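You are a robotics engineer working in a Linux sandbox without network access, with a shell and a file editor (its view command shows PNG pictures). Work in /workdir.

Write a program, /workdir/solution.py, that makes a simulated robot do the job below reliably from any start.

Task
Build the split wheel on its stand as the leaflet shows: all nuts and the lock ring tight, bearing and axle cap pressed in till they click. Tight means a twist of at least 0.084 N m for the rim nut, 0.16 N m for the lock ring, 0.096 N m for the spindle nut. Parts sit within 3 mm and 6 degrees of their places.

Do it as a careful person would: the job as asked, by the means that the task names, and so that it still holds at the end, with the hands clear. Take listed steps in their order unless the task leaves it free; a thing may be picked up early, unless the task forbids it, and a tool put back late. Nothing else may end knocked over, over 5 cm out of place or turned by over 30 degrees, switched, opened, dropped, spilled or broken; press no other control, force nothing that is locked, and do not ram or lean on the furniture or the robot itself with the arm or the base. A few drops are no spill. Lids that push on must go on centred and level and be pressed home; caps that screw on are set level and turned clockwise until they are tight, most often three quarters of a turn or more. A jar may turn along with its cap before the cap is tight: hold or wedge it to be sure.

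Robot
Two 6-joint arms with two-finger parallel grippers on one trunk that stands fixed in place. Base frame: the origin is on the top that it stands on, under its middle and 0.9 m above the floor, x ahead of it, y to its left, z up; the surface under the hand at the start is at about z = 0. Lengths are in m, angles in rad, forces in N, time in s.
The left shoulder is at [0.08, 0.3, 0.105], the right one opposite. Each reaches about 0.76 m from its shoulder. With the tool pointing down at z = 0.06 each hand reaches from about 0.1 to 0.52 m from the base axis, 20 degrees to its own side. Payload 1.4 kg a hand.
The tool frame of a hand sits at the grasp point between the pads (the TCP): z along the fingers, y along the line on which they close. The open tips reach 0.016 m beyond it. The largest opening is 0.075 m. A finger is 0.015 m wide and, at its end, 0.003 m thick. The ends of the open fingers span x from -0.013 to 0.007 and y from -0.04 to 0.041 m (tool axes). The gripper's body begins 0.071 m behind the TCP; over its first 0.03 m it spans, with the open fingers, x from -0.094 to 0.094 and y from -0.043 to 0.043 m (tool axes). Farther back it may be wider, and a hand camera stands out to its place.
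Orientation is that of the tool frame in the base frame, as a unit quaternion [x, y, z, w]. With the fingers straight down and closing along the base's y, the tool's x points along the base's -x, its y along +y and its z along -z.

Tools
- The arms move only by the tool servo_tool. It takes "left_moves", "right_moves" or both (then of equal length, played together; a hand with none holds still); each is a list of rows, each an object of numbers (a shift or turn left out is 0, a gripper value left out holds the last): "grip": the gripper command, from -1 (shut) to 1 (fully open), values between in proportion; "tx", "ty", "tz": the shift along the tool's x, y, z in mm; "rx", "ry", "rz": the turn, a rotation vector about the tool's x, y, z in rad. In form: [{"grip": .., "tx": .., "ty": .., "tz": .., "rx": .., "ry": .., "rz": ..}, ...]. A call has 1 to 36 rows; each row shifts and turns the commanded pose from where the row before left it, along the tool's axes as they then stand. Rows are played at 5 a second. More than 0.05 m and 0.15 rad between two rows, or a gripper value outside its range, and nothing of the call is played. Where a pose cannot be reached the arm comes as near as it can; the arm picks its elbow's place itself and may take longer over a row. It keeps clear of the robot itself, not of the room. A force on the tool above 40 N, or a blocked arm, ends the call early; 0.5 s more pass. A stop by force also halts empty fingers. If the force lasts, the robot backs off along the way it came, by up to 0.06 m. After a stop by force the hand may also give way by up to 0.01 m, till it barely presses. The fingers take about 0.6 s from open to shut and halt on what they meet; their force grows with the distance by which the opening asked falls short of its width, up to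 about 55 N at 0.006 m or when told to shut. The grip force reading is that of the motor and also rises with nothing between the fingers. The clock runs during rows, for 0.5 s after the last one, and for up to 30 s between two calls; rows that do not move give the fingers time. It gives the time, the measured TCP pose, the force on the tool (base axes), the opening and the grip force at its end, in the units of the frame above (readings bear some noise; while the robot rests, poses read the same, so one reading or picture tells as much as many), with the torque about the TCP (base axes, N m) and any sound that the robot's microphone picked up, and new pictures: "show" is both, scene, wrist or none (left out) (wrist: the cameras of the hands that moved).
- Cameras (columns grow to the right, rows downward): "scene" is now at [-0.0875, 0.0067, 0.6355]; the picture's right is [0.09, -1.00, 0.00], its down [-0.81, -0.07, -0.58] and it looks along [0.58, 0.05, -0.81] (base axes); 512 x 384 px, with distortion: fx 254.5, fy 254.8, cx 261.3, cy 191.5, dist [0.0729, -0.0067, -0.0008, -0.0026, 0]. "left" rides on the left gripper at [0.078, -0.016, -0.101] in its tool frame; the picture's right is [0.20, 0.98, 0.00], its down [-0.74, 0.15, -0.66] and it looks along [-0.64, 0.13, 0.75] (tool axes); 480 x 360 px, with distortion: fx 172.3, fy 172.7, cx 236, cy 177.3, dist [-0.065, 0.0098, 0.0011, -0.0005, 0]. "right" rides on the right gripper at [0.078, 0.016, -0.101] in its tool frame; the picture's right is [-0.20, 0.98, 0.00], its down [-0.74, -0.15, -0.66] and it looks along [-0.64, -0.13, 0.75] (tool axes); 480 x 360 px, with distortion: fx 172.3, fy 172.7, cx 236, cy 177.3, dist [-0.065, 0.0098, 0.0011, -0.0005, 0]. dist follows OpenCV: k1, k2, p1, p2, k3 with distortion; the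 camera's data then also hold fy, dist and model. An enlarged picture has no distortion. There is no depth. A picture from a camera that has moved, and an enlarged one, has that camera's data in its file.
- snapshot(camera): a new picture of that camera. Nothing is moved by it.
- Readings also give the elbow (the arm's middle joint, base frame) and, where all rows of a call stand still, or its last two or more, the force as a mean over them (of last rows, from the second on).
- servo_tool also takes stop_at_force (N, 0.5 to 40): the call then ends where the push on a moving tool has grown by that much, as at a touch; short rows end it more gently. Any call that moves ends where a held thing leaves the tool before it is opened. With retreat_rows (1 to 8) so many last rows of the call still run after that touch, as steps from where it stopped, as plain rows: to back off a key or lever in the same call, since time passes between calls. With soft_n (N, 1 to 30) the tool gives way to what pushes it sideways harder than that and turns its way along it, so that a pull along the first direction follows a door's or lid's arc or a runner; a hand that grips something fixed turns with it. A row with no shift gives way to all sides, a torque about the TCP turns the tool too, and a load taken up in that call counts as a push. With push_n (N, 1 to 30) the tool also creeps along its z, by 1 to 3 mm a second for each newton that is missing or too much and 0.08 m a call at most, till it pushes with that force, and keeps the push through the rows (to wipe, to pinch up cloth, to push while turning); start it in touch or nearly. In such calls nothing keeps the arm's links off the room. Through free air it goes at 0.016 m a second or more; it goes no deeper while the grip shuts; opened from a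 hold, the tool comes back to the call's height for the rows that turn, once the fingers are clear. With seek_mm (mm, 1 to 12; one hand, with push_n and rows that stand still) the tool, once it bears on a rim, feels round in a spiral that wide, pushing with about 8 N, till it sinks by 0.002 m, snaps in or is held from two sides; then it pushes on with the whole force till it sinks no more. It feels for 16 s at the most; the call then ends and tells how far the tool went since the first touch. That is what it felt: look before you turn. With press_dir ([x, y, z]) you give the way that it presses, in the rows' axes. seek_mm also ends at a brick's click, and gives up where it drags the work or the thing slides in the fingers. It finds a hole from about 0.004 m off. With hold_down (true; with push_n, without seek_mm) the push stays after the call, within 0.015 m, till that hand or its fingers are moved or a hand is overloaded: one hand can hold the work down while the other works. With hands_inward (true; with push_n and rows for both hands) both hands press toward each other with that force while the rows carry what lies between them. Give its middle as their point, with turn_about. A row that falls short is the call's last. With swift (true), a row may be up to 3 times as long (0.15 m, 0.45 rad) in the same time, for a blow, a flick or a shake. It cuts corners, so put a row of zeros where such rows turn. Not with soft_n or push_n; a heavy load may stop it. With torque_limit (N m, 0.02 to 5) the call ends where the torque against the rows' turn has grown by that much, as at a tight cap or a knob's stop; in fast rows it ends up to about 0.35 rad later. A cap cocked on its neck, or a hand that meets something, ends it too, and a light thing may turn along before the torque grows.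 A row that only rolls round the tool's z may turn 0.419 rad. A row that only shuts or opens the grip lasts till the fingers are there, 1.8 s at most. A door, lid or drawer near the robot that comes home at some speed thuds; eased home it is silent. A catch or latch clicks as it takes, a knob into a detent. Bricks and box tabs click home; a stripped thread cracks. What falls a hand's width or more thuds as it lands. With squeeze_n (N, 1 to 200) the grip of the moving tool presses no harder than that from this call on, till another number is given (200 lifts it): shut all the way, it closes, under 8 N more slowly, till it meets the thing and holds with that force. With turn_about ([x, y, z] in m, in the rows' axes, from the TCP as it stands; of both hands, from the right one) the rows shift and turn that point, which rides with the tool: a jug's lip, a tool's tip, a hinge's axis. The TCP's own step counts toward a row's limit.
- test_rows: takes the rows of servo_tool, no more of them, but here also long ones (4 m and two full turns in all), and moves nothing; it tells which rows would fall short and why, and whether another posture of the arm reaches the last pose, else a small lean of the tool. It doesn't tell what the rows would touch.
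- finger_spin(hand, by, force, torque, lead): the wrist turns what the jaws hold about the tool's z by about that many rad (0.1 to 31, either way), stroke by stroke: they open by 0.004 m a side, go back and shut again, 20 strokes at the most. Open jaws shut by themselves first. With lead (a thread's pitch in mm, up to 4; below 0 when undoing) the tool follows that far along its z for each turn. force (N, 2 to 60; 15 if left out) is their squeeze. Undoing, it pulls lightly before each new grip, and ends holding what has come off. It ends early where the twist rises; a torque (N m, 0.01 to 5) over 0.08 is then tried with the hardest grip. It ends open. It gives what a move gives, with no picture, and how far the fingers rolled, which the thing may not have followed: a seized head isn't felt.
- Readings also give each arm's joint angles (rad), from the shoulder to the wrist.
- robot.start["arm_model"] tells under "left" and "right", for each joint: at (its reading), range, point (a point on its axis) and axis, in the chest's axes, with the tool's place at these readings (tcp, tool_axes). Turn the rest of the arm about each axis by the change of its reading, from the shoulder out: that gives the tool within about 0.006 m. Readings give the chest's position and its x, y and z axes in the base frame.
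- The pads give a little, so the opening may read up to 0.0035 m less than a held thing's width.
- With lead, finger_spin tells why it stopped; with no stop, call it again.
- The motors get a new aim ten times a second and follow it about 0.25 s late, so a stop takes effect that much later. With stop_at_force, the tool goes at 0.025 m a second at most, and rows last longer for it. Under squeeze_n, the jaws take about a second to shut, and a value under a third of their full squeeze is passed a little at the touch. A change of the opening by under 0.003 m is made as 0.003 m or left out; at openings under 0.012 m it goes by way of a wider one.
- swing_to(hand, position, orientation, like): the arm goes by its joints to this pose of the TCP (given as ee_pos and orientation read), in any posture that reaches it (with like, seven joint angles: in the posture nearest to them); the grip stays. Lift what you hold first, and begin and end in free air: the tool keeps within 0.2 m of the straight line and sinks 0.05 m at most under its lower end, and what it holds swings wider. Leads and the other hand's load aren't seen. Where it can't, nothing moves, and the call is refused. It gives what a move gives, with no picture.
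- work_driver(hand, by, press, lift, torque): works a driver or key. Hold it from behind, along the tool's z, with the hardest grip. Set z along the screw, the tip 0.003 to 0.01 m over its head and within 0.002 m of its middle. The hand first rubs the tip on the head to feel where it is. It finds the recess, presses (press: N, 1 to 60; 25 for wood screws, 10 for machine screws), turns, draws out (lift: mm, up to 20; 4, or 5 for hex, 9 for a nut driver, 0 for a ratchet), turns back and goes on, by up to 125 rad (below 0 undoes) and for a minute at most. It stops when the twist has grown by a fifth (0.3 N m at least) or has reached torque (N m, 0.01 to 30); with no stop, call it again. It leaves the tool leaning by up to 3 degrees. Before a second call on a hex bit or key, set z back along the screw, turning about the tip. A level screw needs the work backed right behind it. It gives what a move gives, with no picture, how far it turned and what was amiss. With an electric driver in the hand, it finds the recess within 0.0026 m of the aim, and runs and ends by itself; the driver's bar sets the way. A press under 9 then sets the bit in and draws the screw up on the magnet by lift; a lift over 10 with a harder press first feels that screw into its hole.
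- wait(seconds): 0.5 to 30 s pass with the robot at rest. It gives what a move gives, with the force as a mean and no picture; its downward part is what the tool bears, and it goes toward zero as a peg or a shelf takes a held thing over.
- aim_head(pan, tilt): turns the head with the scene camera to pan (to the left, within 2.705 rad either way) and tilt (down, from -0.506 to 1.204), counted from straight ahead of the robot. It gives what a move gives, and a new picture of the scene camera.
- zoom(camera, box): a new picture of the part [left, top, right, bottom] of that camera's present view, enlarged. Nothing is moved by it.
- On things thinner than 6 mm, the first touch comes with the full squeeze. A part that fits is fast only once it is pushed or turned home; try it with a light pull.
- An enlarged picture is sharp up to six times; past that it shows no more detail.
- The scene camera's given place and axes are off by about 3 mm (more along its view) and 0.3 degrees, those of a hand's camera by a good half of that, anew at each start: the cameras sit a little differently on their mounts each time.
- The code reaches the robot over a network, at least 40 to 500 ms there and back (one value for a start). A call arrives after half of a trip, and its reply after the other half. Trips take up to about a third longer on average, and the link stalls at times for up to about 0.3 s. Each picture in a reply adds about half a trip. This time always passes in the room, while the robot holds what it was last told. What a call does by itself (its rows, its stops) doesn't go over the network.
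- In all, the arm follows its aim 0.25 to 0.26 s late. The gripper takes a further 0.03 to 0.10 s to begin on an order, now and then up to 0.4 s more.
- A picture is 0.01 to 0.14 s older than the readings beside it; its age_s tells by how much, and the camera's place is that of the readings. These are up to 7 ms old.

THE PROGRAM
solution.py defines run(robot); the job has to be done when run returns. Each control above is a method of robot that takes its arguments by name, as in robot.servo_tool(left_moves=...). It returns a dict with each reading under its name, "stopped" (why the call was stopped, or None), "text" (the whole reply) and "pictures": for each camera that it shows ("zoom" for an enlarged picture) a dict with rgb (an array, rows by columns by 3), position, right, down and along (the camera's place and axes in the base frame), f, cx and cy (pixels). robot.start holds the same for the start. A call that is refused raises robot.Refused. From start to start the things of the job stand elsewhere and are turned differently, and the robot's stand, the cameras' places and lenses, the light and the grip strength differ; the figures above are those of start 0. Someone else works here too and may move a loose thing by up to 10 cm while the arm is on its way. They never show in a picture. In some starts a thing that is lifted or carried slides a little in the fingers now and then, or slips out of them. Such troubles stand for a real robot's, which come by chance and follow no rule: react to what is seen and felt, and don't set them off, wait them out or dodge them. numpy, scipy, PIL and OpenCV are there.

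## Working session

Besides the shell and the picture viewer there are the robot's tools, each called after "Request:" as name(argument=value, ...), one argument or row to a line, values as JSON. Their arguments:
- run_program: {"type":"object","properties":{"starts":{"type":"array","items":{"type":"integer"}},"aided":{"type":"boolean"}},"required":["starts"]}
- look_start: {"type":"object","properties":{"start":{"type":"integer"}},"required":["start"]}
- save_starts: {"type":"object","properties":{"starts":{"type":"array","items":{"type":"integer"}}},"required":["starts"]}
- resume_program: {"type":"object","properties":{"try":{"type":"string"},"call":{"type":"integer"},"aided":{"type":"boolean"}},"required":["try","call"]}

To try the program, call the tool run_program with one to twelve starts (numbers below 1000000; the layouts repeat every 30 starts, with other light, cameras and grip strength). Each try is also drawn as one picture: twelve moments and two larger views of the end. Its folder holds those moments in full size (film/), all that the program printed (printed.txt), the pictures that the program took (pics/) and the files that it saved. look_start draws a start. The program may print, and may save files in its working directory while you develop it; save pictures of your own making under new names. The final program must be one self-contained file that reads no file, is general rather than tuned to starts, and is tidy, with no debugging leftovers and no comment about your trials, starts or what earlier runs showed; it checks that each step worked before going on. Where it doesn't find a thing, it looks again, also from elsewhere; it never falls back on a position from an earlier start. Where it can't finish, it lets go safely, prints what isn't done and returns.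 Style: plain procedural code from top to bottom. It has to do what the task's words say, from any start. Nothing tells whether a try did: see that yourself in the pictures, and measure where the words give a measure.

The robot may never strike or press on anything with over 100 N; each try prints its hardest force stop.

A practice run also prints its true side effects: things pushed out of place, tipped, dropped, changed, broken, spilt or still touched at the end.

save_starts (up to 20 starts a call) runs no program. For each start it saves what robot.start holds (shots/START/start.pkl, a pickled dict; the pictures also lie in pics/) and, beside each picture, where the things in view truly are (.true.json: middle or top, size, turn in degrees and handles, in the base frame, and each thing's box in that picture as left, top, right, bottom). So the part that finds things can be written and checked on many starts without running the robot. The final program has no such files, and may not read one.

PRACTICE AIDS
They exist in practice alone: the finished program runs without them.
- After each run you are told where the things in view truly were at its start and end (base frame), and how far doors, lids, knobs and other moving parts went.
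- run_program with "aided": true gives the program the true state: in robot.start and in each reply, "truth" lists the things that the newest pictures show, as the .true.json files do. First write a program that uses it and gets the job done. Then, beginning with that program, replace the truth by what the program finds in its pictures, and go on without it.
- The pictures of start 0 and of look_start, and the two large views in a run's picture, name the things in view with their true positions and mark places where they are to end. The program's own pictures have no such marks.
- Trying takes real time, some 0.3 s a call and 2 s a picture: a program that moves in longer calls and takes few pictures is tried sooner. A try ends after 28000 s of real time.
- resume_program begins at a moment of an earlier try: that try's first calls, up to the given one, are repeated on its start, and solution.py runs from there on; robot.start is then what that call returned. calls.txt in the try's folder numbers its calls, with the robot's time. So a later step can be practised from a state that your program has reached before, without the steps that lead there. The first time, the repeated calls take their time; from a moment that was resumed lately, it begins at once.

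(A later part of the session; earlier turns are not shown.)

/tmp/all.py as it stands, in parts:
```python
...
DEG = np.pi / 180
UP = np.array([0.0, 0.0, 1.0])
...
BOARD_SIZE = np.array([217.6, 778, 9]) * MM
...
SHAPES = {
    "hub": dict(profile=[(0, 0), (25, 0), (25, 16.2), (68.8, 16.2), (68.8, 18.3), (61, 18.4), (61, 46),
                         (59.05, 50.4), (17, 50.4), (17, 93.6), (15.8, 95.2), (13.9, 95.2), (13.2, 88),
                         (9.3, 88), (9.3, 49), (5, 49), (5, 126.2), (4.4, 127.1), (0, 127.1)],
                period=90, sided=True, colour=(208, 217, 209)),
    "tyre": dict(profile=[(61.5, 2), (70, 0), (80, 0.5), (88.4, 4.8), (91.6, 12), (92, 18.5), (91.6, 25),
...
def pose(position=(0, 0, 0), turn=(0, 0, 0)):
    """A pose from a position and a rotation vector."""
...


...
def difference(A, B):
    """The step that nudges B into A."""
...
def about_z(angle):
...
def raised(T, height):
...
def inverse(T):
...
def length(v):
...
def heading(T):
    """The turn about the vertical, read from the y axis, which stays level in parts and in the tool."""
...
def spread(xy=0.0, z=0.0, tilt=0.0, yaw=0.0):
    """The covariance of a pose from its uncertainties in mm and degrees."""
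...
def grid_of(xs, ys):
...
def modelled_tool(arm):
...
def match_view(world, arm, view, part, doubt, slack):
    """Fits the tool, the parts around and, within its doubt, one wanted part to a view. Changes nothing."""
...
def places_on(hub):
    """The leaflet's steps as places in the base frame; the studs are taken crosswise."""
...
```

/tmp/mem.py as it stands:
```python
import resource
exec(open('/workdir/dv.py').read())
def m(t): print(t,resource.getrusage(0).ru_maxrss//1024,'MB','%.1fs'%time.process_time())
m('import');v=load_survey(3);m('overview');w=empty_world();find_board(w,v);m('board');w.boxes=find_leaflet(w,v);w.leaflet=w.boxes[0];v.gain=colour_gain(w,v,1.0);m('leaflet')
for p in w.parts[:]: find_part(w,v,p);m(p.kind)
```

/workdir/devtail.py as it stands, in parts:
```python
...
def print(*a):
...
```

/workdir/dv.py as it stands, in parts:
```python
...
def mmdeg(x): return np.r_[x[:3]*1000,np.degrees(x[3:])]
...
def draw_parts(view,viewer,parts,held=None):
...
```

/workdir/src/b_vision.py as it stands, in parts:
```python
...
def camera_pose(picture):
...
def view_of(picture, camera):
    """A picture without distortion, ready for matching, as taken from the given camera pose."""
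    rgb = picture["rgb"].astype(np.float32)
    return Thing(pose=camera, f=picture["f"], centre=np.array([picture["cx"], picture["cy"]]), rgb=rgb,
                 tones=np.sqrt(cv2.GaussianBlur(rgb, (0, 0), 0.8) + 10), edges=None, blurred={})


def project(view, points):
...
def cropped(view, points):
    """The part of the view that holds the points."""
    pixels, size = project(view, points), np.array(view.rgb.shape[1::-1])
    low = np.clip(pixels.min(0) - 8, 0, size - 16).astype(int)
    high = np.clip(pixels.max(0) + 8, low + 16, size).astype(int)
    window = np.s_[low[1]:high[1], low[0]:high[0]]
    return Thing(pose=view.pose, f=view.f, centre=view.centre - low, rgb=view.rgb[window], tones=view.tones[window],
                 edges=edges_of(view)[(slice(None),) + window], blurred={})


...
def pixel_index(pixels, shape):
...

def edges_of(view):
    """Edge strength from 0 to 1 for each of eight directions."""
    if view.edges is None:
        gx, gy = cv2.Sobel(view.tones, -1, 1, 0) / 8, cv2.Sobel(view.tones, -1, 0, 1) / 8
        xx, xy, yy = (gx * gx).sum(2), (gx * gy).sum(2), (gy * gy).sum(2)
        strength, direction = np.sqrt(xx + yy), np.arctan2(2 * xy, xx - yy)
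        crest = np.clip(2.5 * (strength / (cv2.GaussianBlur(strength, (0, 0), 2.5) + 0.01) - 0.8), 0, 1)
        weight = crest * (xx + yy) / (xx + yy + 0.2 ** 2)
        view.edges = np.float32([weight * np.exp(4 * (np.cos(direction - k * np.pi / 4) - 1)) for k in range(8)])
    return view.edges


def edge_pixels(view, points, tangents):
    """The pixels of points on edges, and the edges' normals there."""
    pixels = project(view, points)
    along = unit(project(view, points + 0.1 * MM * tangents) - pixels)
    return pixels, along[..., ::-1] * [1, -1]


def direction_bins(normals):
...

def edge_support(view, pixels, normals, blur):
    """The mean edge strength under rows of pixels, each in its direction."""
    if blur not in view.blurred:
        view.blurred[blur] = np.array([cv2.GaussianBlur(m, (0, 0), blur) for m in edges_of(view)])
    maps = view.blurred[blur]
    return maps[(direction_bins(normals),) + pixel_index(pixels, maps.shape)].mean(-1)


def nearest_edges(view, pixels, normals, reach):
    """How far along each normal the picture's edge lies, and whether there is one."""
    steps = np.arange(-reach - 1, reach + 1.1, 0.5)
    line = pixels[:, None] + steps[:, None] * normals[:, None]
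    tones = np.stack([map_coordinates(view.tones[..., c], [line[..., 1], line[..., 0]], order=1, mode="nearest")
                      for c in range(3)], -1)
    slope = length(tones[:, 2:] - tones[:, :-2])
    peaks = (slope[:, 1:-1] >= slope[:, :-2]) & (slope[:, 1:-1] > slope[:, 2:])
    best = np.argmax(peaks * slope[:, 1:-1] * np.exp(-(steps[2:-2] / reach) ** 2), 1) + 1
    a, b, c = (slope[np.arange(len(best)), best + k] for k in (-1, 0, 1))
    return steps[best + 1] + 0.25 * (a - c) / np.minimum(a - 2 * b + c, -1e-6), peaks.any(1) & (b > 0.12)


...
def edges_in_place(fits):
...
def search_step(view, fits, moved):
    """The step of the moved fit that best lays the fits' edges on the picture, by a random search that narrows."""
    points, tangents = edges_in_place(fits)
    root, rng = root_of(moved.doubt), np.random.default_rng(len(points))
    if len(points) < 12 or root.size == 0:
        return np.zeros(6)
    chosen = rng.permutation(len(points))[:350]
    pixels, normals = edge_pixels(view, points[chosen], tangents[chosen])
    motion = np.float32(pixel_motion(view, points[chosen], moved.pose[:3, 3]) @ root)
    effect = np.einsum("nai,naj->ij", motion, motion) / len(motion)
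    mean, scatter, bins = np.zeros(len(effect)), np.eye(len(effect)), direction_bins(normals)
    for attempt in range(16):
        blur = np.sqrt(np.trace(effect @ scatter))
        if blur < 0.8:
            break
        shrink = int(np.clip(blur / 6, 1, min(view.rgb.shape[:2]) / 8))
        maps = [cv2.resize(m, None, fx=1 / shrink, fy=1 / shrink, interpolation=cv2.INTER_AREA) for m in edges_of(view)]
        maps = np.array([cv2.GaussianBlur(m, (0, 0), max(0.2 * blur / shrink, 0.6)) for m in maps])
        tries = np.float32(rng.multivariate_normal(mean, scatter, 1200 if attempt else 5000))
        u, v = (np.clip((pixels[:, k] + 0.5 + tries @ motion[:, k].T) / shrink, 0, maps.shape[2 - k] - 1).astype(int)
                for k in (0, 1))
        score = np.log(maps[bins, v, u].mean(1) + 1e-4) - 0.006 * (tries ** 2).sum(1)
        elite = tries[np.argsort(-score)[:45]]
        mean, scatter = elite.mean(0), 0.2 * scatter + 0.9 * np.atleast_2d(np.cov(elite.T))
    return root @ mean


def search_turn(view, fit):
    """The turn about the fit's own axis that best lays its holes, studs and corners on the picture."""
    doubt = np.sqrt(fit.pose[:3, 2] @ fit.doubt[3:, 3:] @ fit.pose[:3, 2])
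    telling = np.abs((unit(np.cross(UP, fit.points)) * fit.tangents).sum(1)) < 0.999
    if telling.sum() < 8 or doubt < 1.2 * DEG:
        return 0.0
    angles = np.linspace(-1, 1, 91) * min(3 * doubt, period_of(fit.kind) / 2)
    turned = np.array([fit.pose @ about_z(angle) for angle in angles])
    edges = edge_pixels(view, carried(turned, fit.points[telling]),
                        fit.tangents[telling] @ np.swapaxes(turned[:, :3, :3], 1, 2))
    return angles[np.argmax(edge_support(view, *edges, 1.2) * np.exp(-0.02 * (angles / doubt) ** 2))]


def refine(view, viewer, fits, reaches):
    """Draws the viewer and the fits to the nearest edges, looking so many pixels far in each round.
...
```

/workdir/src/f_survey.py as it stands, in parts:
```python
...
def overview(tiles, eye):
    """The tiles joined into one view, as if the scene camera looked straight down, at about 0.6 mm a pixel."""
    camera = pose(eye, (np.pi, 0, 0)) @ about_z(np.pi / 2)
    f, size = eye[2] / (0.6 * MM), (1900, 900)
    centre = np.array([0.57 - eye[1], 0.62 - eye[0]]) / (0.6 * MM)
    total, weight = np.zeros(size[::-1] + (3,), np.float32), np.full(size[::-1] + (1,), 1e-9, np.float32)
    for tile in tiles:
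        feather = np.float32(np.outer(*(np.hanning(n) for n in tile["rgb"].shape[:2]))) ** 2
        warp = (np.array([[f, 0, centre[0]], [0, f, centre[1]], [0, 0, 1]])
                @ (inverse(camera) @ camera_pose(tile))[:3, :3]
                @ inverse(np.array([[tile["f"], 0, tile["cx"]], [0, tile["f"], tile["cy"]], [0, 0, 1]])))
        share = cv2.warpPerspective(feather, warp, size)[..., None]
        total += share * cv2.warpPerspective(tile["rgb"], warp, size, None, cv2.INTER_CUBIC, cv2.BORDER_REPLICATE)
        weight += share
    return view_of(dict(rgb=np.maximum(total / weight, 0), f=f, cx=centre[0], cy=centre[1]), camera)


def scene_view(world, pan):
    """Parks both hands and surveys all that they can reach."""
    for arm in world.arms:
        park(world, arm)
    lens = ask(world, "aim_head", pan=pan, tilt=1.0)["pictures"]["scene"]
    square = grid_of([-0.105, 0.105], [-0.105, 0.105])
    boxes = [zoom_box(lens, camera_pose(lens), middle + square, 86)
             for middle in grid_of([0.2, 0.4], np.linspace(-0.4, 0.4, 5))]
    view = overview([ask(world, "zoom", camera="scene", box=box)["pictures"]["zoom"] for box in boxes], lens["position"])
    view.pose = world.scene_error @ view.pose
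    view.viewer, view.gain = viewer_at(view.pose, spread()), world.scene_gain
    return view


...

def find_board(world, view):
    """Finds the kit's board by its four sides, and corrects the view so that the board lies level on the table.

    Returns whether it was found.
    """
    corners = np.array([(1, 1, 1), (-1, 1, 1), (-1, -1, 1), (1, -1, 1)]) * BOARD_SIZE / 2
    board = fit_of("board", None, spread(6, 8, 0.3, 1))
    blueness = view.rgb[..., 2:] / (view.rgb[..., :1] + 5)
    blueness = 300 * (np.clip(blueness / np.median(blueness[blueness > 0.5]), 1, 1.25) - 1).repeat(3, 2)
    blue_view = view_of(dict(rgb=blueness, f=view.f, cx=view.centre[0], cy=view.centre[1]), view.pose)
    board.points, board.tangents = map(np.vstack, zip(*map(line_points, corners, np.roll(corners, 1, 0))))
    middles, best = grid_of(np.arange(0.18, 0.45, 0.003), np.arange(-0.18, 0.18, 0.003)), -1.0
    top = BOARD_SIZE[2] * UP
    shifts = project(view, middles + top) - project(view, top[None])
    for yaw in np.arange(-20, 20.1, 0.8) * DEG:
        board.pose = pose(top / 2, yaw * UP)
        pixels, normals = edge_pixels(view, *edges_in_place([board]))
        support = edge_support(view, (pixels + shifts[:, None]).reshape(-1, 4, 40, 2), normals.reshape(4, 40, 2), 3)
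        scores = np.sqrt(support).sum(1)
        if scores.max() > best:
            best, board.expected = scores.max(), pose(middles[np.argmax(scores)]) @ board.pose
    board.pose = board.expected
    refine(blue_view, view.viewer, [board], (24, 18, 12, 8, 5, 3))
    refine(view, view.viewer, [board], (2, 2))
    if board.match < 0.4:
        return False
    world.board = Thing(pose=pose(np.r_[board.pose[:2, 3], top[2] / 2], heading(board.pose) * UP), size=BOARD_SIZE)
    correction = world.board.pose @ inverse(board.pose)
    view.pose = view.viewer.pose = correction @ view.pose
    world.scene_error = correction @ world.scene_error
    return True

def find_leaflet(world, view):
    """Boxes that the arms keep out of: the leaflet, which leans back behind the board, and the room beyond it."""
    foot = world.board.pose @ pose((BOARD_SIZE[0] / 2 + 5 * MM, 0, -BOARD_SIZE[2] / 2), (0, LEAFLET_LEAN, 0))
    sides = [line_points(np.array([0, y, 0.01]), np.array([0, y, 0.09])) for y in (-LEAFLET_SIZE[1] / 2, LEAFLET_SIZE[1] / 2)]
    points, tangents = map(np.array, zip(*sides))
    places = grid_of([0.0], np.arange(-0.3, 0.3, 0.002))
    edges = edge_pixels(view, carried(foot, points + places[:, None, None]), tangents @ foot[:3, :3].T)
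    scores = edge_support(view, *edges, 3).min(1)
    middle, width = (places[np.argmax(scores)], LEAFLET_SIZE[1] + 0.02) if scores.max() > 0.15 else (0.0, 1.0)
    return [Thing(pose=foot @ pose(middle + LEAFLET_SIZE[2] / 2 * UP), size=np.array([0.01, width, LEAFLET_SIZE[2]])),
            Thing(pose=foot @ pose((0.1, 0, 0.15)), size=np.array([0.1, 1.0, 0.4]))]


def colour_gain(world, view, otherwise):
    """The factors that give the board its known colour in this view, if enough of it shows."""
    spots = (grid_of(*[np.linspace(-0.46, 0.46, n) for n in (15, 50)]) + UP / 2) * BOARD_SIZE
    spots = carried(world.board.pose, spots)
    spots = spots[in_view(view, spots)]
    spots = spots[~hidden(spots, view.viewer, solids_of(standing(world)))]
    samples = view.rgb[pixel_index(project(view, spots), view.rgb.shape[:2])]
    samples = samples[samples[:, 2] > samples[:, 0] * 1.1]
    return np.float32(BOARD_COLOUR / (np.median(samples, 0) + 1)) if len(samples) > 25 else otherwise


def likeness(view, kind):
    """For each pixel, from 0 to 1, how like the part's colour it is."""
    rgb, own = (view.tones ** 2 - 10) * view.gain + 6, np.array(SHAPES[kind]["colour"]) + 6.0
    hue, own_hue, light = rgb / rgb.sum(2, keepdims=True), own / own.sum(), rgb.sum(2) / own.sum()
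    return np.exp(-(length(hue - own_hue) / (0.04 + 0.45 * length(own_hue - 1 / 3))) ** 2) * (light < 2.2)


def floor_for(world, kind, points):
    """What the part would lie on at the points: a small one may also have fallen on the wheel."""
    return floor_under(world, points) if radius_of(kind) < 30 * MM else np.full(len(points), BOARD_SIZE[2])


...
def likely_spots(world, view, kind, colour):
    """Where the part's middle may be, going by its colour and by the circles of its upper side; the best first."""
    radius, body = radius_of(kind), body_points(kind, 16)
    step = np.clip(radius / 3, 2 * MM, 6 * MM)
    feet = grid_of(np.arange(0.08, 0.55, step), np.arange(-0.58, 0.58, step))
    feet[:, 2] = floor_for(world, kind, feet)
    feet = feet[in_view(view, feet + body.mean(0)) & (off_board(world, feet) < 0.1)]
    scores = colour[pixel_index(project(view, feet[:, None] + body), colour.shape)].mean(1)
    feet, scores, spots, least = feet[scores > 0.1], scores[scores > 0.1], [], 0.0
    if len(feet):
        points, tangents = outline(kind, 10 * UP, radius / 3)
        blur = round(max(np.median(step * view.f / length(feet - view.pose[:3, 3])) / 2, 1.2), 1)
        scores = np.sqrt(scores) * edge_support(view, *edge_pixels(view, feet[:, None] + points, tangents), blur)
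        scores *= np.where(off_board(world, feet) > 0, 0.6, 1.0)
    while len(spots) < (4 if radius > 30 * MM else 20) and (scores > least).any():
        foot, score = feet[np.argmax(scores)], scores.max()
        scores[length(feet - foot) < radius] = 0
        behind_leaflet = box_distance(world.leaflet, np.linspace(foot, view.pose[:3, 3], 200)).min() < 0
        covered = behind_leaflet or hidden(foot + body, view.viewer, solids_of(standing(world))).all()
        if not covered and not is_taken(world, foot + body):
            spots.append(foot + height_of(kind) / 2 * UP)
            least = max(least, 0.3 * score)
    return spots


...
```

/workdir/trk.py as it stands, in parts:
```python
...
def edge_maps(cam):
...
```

```bash
cd /workdir; cp -r src src_v2; python3 - <<'E'
import re
def sub(f,a,b,n=1):
    s=open('src/'+f).read();assert s.count(a)>=1,(f,a[:60]);open('src/'+f,'w').write(s.replace(a,b) if n==0 else s.replace(a,b,n))
f='b_vision.py'
sub(f,'''    rgb = picture["rgb"].astype(np.float32)
    return Thing(pose=camera, f=picture["f"], centre=np.array([picture["cx"], picture["cy"]]), rgb=rgb,
                 tones=np.sqrt(cv2.GaussianBlur(rgb, (0, 0), 0.8) + 10), edges=None, blurred={})''',
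'''    tones = cv2.GaussianBlur(picture["rgb"].astype(np.float32), (0, 0), 0.8)
    tones += 10
    return Thing(pose=camera, f=picture["f"], centre=np.array([picture["cx"], picture["cy"]]), rgb=picture["rgb"],
                 tones=np.sqrt(tones, out=tones), edges=None)''')
sub(f,'''edges=edges_of(view)[(slice(None),) + window], blurred={})''','''edges=edges_of(view)[(slice(None),) + window])''')
s=open('src/'+f).read()
a=s.index('def edges_of');b=s.index('def edge_pixels')
s=s[:a]+'''def edge_maps(tones):
    gx, gy = cv2.Sobel(tones, -1, 1, 0) / 8, cv2.Sobel(tones, -1, 0, 1) / 8
    xx, xy, yy = (np.einsum("vuc,vuc->vu", a, b) for a, b in ((gx, gx), (gx, gy), (gy, gy)))
    strength, direction = np.sqrt(xx + yy), np.arctan2(2 * xy, xx - yy)
    crest = np.clip(2.5 * (strength / (cv2.GaussianBlur(strength, (0, 0), 2.5) + 0.01) - 0.8), 0, 1)
    weight = 255 * crest * (xx + yy) / (xx + yy + 0.2 ** 2)
    return np.array([np.uint8(weight * np.exp(4 * (np.cos(direction - k * np.pi / 4) - 1)) + 0.5) for k in range(8)])


def edges_of(view):
    """Edge strength from 0 to 255 for each of eight directions; worked out in strips, to spare memory."""
    if view.edges is None:
        view.edges = np.concatenate([edge_maps(view.tones[:, max(left - 12, 0):left + 492])[..., min(left, 12):][..., :480]
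                                     for left in range(0, view.rgb.shape[1], 480)], 2)
    return view.edges


def blurred_edges(view, blur):
    return np.array([cv2.GaussianBlur(m, (0, 0), blur) for m in edges_of(view)])


'''+s[b:]
a=s.index('def edge_support');b=s.index('def nearest_edges')
s=s[:a]+'''def edge_support(maps, pixels, normals):
    """The mean edge strength, from 0 to 1, under rows of pixels, each in its direction."""
    return maps[(direction_bins(normals),) + pixel_index(pixels, maps.shape)].mean(-1) / 255


'''+s[b:]
open('src/'+f,'w').write(s)
sub(f,'''maps = np.array([cv2.GaussianBlur(m, (0, 0), max(0.2 * blur / shrink, 0.6)) for m in maps])''','''maps = np.array([cv2.GaussianBlur(np.float32(m), (0, 0), max(0.2 * blur / shrink, 0.6)) for m in maps])''')
sub(f,'''np.log(maps[bins, v, u].mean(1) + 1e-4)''','''np.log(maps[bins, v, u].mean(1) + 0.025)''')
sub(f,'''edge_support(view, *edges, 1.2)''','''edge_support(blurred_edges(view, 1.2), *edges)''')
f='f_survey.py'
s=open('src/'+f).read()
a=s.index('    total, weight = np.zeros');b=s.index('def scene_view')
s=s[:a]+'''    total, weight = np.zeros((3,) + size[::-1], np.float32), np.full(size[::-1], 1e-9, np.float32)
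    for tile in tiles:
        feather = np.float32(np.outer(*(np.hanning(n) for n in tile["rgb"].shape[:2]))) ** 2
        warp = (np.array([[f, 0, centre[0]], [0, f, centre[1]], [0, 0, 1]])
                @ (inverse(camera) @ camera_pose(tile))[:3, :3]
                @ inverse(np.array([[tile["f"], 0, tile["cx"]], [0, tile["f"], tile["cy"]], [0, 0, 1]])))
        share = cv2.warpPerspective(feather, warp, size)
        for plane, colour in zip(total, cv2.split(tile["rgb"])):
            plane += share * cv2.warpPerspective(colour, warp, size, None, cv2.INTER_CUBIC, cv2.BORDER_REPLICATE)
        weight += share
    total = cv2.merge([cv2.convertScaleAbs(plane / weight) for plane in total])
    return view_of(dict(rgb=total, f=f, cx=centre[0], cy=centre[1]), camera)


'''+s[b:]
a=s.index('    blueness = view.rgb');b=s.index('    refine(view, view.viewer, [board], (2, 2))')
s=s[:a]+'''    board.points, board.tangents = map(np.vstack, zip(*map(line_points, corners, np.roll(corners, 1, 0))))
    middles, best = grid_of(np.arange(0.18, 0.45, 0.004), np.arange(-0.18, 0.18, 0.004)), -1.0
    top, maps = BOARD_SIZE[2] * UP, blurred_edges(view, 3.5)
    shifts = np.float32(project(view, middles + top) - project(view, top[None]))
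    for yaw in np.arange(-20, 20.1, 0.8) * DEG:
        board.pose = pose(top / 2, yaw * UP)
        pixels, normals = (np.float32(a[::2]).reshape(4, -1, 2) for a in edge_pixels(view, *edges_in_place([board])))
        scores = np.sqrt(edge_support(maps, pixels + shifts[:, None, None], normals)).sum(1)
        if scores.max() > best:
            best, board.expected = scores.max(), pose(middles[np.argmax(scores)]) @ board.pose
    board.pose = board.expected
    refine(blueness_of(view), view.viewer, [board], (24, 18, 12, 8, 5, 3))
'''+s[b:]
s=s.replace('''def find_board(world, view):''','''def blueness_of(view):
    """The view with only the blue of the board left in it, which shadows don't change."""
    blueness = view.rgb[..., 2] / (view.rgb[..., 0] + np.float32(5))
    blueness = 900 * (np.clip(blueness / np.median(blueness[blueness > 0.5]), 1, 1.25) - 1)
    blue = view_of(dict(rgb=np.uint8(blueness), f=view.f, cx=view.centre[0], cy=view.centre[1]), view.pose)
    blue.rgb, blue.tones = view.rgb, blue.tones[..., None]
    return blue


def find_board(world, view):''')
s=s.replace('edge_support(view, *edges, 3).min(1)','edge_support(blurred_edges(view, 3), *edges).min(1)')
s=s.replace('samples = view.rgb[pixel_index(project(view, spots), view.rgb.shape[:2])]','samples = np.float32(view.rgb[pixel_index(project(view, spots), view.rgb.shape[:2])])')
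a=s.index('    rgb, own = (view.tones');b=s.index('def floor_for')
s=s[:a]+'''    own, strips = np.float32(SHAPES[kind]["colour"]) + 6, []
    own_hue = own / own.sum()
    for tones in np.array_split(view.tones, 8):
        rgb = (tones ** 2 - 10) * view.gain + 6
        light = rgb @ np.ones(3, np.float32)
        apart = (rgb / light[..., None] - own_hue) ** 2 @ np.ones(3, np.float32)
        strips.append(np.exp(-apart / (0.04 + 0.45 * length(own_hue - 1 / 3)) ** 2) * (light < 2.2 * own.sum()))
    return np.vstack(strips)


'''+s[b:]
s=s.replace('''        blur = round(max(np.median(step * view.f / length(feet - view.pose[:3, 3])) / 2, 1.2), 1)
        scores = np.sqrt(scores) * edge_support(view, *edge_pixels(view, feet[:, None] + points, tangents), blur)
''','''        maps = blurred_edges(view, max(np.median(step * view.f / length(feet - view.pose[:3, 3])) / 2, 1.2))
        scores = np.sqrt(scores) * np.concatenate([edge_support(maps, *edge_pixels(view, some[:, None] + points, tangents))
                                                   for some in np.array_split(feet, len(feet) // 2000 + 1)])
''')
s=s.replace('''    scores = colour[pixel_index(project(view, feet[:, None] + body), colour.shape)].mean(1)
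''','''    scores = np.mean([colour[pixel_index(project(view, feet + point), colour.shape)] for point in body], 0)
''')
open('src/'+f,'w').write(s)
sub('b_vision.py','''                      for c in range(3)], -1)''','''                      for c in range(view.tones.shape[2])], -1)''')
E
export OMP_NUM_THREADS=1 OPENBLAS_NUM_THREADS=1; python3 /tmp/mem.py | tr '\n' ';'; cat /tmp/s3.py
```

```text
import 81 MB 0.4s;overview 177 MB 2.0s;board 177 MB 3.0s;leaflet 177 MB 3.0s;hub 190 MB 3.5s;tyre 198 MB 3.7s;outer rim 198 MB 4.0s;brake rotor 198 MB 4.7s;disc spacer 198 MB 4.9s;axle spacer 198 MB 5.0s;spacer tube 198 MB 5.3s;axle cap 198 MB 5.6s;rim nut 198 MB 5.9s;rim nut 198 MB 6.2s;rim nut 198 MB 6.6s;rim nut 198 MB 6.9s;hub bearing 198 MB 7.2s;lock ring 198 MB 7.6s;spindle nut 198 MB 8.2s;wide washer 198 MB 8.5s;rim washer 198 MB 9.1s;rim washer 198 MB 9.7s;rim washer 198 MB 10.4s;rim washer 198 MB 11.2s;exec(open('/workdir/dv.py').read())
_tp=try_pose;SC=[]
def try_pose(*a):
    f=_tp(*a);SC.append((round(f.score,2),round(f.match,2),round(lean(f.pose)/DEG)));return f
for s in map(int,sys.argv[1:]):
    t=time.time();v=load_survey(s);w=empty_world();ok=find_board(w,v);w.boxes=find_leaflet(w,v);w.leaflet=w.boxes[0];v.gain=colour_gain(w,v,1.0)
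    off=w.board.pose@inverse(pose((.314,.054,.0045)))
    out=[];left=list(TRUE);sc=[]
    for p in w.parts[:]:
        SC.clear();t1=time.time();ok=find_part(w,v,p);sc.append('%s:%.2f/%d'%(''.join(x[0] for x in p.kind.split()),max(SC)[0] if SC else -1,len(SC)))
        if not ok: out.append('%s MISSING'%p.kind);continue
        T=inverse(off)@p.pose
        q=min([q for q in left if q[0]==p.kind],key=lambda q:length(T[:3,3]-q[1:]));left.remove(q);d=(T[:3,3]-q[1:])*1000
        if length(d)>1.0 or lean(T)>0.02: out.append('%s %s lean %.0f'%(p.kind,d,lean(T)/DEG))
    print(s,'off',mmdeg(difference(w.board.pose,pose((.314,.054,.0045))))[[0,1,5]],'hub yaw %.1f'%(heading(w.hub.pose)/DEG),'leaf',w.boxes[0].size[1],out,'%.1fs'%(time.time()-t),'\n    ',*sc,flush=True)
    Image.fromarray(draw_parts(v,v.viewer,standing(w))).save('/tmp/sv%d.png'%s)
```

```bash
cd /workdir; export OMP_NUM_THREADS=1 OPENBLAS_NUM_THREADS=1; (python3 /tmp/s3.py 0 1 2 3 4 5 > /tmp/o1 2>&1 &  python3 /tmp/s3.py 6 7 8 9 10 11 > /tmp/o2 2>&1; wait); cat /tmp/o1 /tmp/o2 | grep -v '^     '; grep '^     ' /tmp/o1 | head -2
```

```text
0 off [-0.5  3.4  0.2] hub yaw 0.3 leaf 0.44 [] 10.4s 
1 off [ 0.4   2.51 -0.21] hub yaw -0.1 leaf 0.44 [] 10.8s 
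2 off [ 3.97  0.82 -0.25] hub yaw -0.2 leaf 0.44 ['wide washer [-0.02 -1.15  0.  ] lean 0'] 11.2s 
3 off [-0.02  8.58  0.03] hub yaw 0.2 leaf 0.44 ['wide washer [-0.16 -1.    0.  ] lean 0'] 10.0s 
4 off [-1.16 -6.6  -0.22] hub yaw -0.2 leaf 0.44 [] 10.8s 
5 off [ 2.26  1.34 -0.21] hub yaw 0.0 leaf 0.44 [] 10.9s 
6 off [2.89 3.69 0.11] hub yaw 0.2 leaf 0.44 [] 10.6s 
7 off [0.05 2.16 0.27] hub yaw 0.3 leaf 0.44 [] 9.9s 
8 off [-1.77 -2.89 -0.18] hub yaw -0.2 leaf 0.44 [] 12.3s 
9 off [10.2  -4.88 -0.2 ] hub yaw -0.2 leaf 0.44 [] 11.1s 
10 off [ 1.77 -0.95  0.12] hub yaw 0.2 leaf 0.44 [] 11.9s 
11 off [ 0.29  0.42 -0.03] hub yaw 0.0 leaf 0.44 [] 10.7s 
     h:0.86/1 t:0.98/1 or:0.89/1 br:0.80/2 ds:0.99/1 as:0.98/1 st:1.00/1 ac:0.96/1 rn:0.98/1 rn:1.00/1 rn:0.95/1 rn:1.00/1 hb:0.88/1 lr:0.91/1 sn:0.95/1 ww:0.91/3 rw:1.00/2 rw:0.91/2 rw:0.97/4 rw:0.88/5
     h:0.89/1 t:1.00/1 or:0.87/1 br:0.79/7 ds:0.95/1 as:0.95/1 st:1.00/1 ac:1.00/1 rn:0.95/1 rn:0.98/1 rn:1.00/1 rn:0.95/1 hb:0.84/1 lr:0.91/1 sn:0.95/1 ww:0.86/3 rw:0.88/2 rw:0.97/4 rw:0.91/8 rw:0.91/14
```

```bash
cd /workdir/runs; f(){ awk -v a=$2 -v b=$3 '$1>=a && $1<=b' 011_start$1/log.txt | grep -v 'HOME_IN\|WITHDRAW\|CALL_UP\|PARK\|=swing' | sed -e 's/  */ /g' -e 's/-> None //' -e "s/{'run_up': np.True_}/RU/" -e "s/'//g" | cut -c1-${4:-195}; }; f 2 135 142 | tail -n +5; cd ..; export OMP_NUM_THREADS=1 OPENBLAS_NUM_THREADS=1; cat >> dv.py <<'E'
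def logged(run,s,n):
    b,name,pic,wanted,doubt=pickle.load(open(f'/workdir/runs/{run}_start{s}/v{n:04d}.pkl','rb'));w=pickle.loads(b);a=[a for a in w.arms if a.name==name][0]
    for x in w.arms: x.__dict__.setdefault('girth',0.0)
    return w,a,view_of(pic,modelled_tool(a)@a.mount),(w.parts[wanted[0]] if wanted else None),doubt
E
cat > /tmp/n1.py <<'E'
exec(open('/workdir/dv.py').read())
for s,n,kind,k in[(2,168,'spindle nut',0),(2,200,'spindle nut',0),(2,216,'spindle nut',0),(2,221,'spindle nut',0),(2,228,'spindle nut',0),(1,162,'rim nut',2),(1,169,'rim nut',2),(4,153,'lock ring',0),(4,172,'lock ring',0)]:
    w,a,v,p,d=logged('011',s,n);place=[x for x in places_on(w.hub.pose) if x.kind==kind][k]
    old=mmdeg(difference(p.pose,place.pose))
    p.pose=raised(place.pose,(p.pose-place.pose)[2,3])@about_z(heading(p.pose)-heading(place.pose))
    f=match_view(w,a,v,p,spread(0.15,1.5,0.3,8),0.0002);g=f.fits[-1]
    h=match_view(w,a,v,p,spread(1.5,2,0.3,8),0.0002).fits[-1]
    print(s,n,old[:3],'pinned',mmdeg(difference(g.pose,place.pose))[:3],'%.2f'%g.match,'free',mmdeg(difference(h.pose,place.pose))[:3],'%.2f'%h.match)
    if n in(216,221): Image.fromarray(draw_parts(v,f.tool,f.fits)).save('/tmp/n%d.png'%n)
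tile([cv2.resize(np.array(Image.open('/tmp/n%d.png'%n)),None,fx=1.5,fy=1.5) for n in(216,221)],2)
E
python3 /tmp/n1.py
```

```text
 135 273.3 =plan_carry spindle nut spindle nut -> plan left cost 2.5 pitch 10 
 135 273.3 TAKE spindle nut plan left cost 2.5 pitch 10
 136 280.6 > l 24 F [0.70 -0.30 -0.40] Tq [0.00 0.03 0.01] w 32.5 gf 0.1 z 46.9 q5,7 [0.91 0.09] 
 136 280.6 =travel left [236.7 383.3 49.5] yaw 30 0.031 miss [-0.86 -1.8 0.42 -0.18 0.32 0.02] lag [-0.88 -1.7 0.49] 
 137 280.6 look m=0.92 n=248 dtool [-0.30 0.07 -0.79 -0.17 0.10 0.06] | spindle nut m=0.92 n=110 d [0.37 0.24 0.05 0.00 0.00 0.09] TRUTH 
 138 283.0 > l 6 F [-1.6 -1.0 0.80] Tq [0.03 -0.01 -0.04] w 32.5 gf 0.1 z 25.7 q5,7 [0.81 0.11] 
 138 283.0 =move left [237.1 383.5 27.5] yaw 30 miss [0.01 2.1 0.55 0.21 -0.07 -0.05] lag [-0.82 0.36 1.0] 
 139 283.0 look m=0.94 n=235 dtool [0.57 -0.01 -0.43 -0.01 -0.00 -0.04] | spindle nut m=0.95 n=210 d [-0.04 -0.10 0.09 0.00 0.00 -0.07] TRUTH 
 140 284.6 > l 1 {squeeze_n: 200} F [1.0 0.70 0.30] Tq [0.01 -0.01 -0.04] w 16.0 gf 60.2 z 25.6 q5,7 [0.81 0.11] 
 141 286.8 > l 7 F [-1.1 0.10 -0.60] Tq [0.01 -0.04 0.00] w 16.0 gf 59.8 z 50.5 q5,7 [0.93 0.12] 
 141 286.8 =move left [238.2 381.5 53.5] yaw 30 0.006 miss [2.3 2.9 2.1 0.22 -0.29 0.04] lag [1.4 1.2 2.5] 
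 142 286.8 look m=0.87 n=84 dtool [-0.50 0.66 0.60 0.04 -0.00 0.05] | held m=0.98 n=129 d [0.00 -0.00 0.35 0.11 0.02 -0.02] 
 142 286.8 =plan_goal left spindle nut -> [317.9 92.0 118.0] yaw 105 
2 168 [-0.1   0.31 10.  ] pinned [-0.08 -0.04  9.58] 0.91 free [-0.35 -0.41 10.25] 0.92
2 200 [-0.38 -0.54  4.39] pinned [-0.09 -0.08  3.52] 0.91 free [-0.34 -0.45  4.12] 0.90
2 216 [-0.36 -0.45  1.32] pinned [-0.08 -0.05  0.73] 0.90 free [-0.61 -0.73  1.97] 0.90
2 221 [-0.47 -0.55  1.65] pinned [-0.12 -0.02  0.85] 0.94 free [-0.59 -0.49  1.93] 0.92
2 228 [-0.54 -0.51  1.75] pinned [-0.15 -0.05  0.92] 0.85 free [-0.93 -0.92  2.31] 0.92
1 162 [-0.06 -0.15  1.03] pinned [-0.   -0.02  0.91] 0.96 free [-0.16 -0.24  1.11] 0.97
1 169 [-0.1  -0.14  0.46] pinned [ 0.03  0.02 -0.18] 0.99 free [0.5  0.67 0.44] 0.99
4 153 [-0.24 -0.28  1.19] pinned [-0.04 -0.06  0.93] 0.83 free [-0.16 -0.3   1.23] 0.83
4 172 [0.01 0.01 0.77] pinned [-0.02 -0.    0.79] 0.86 free [-0.05 -0.03  0.84] 0.86
```

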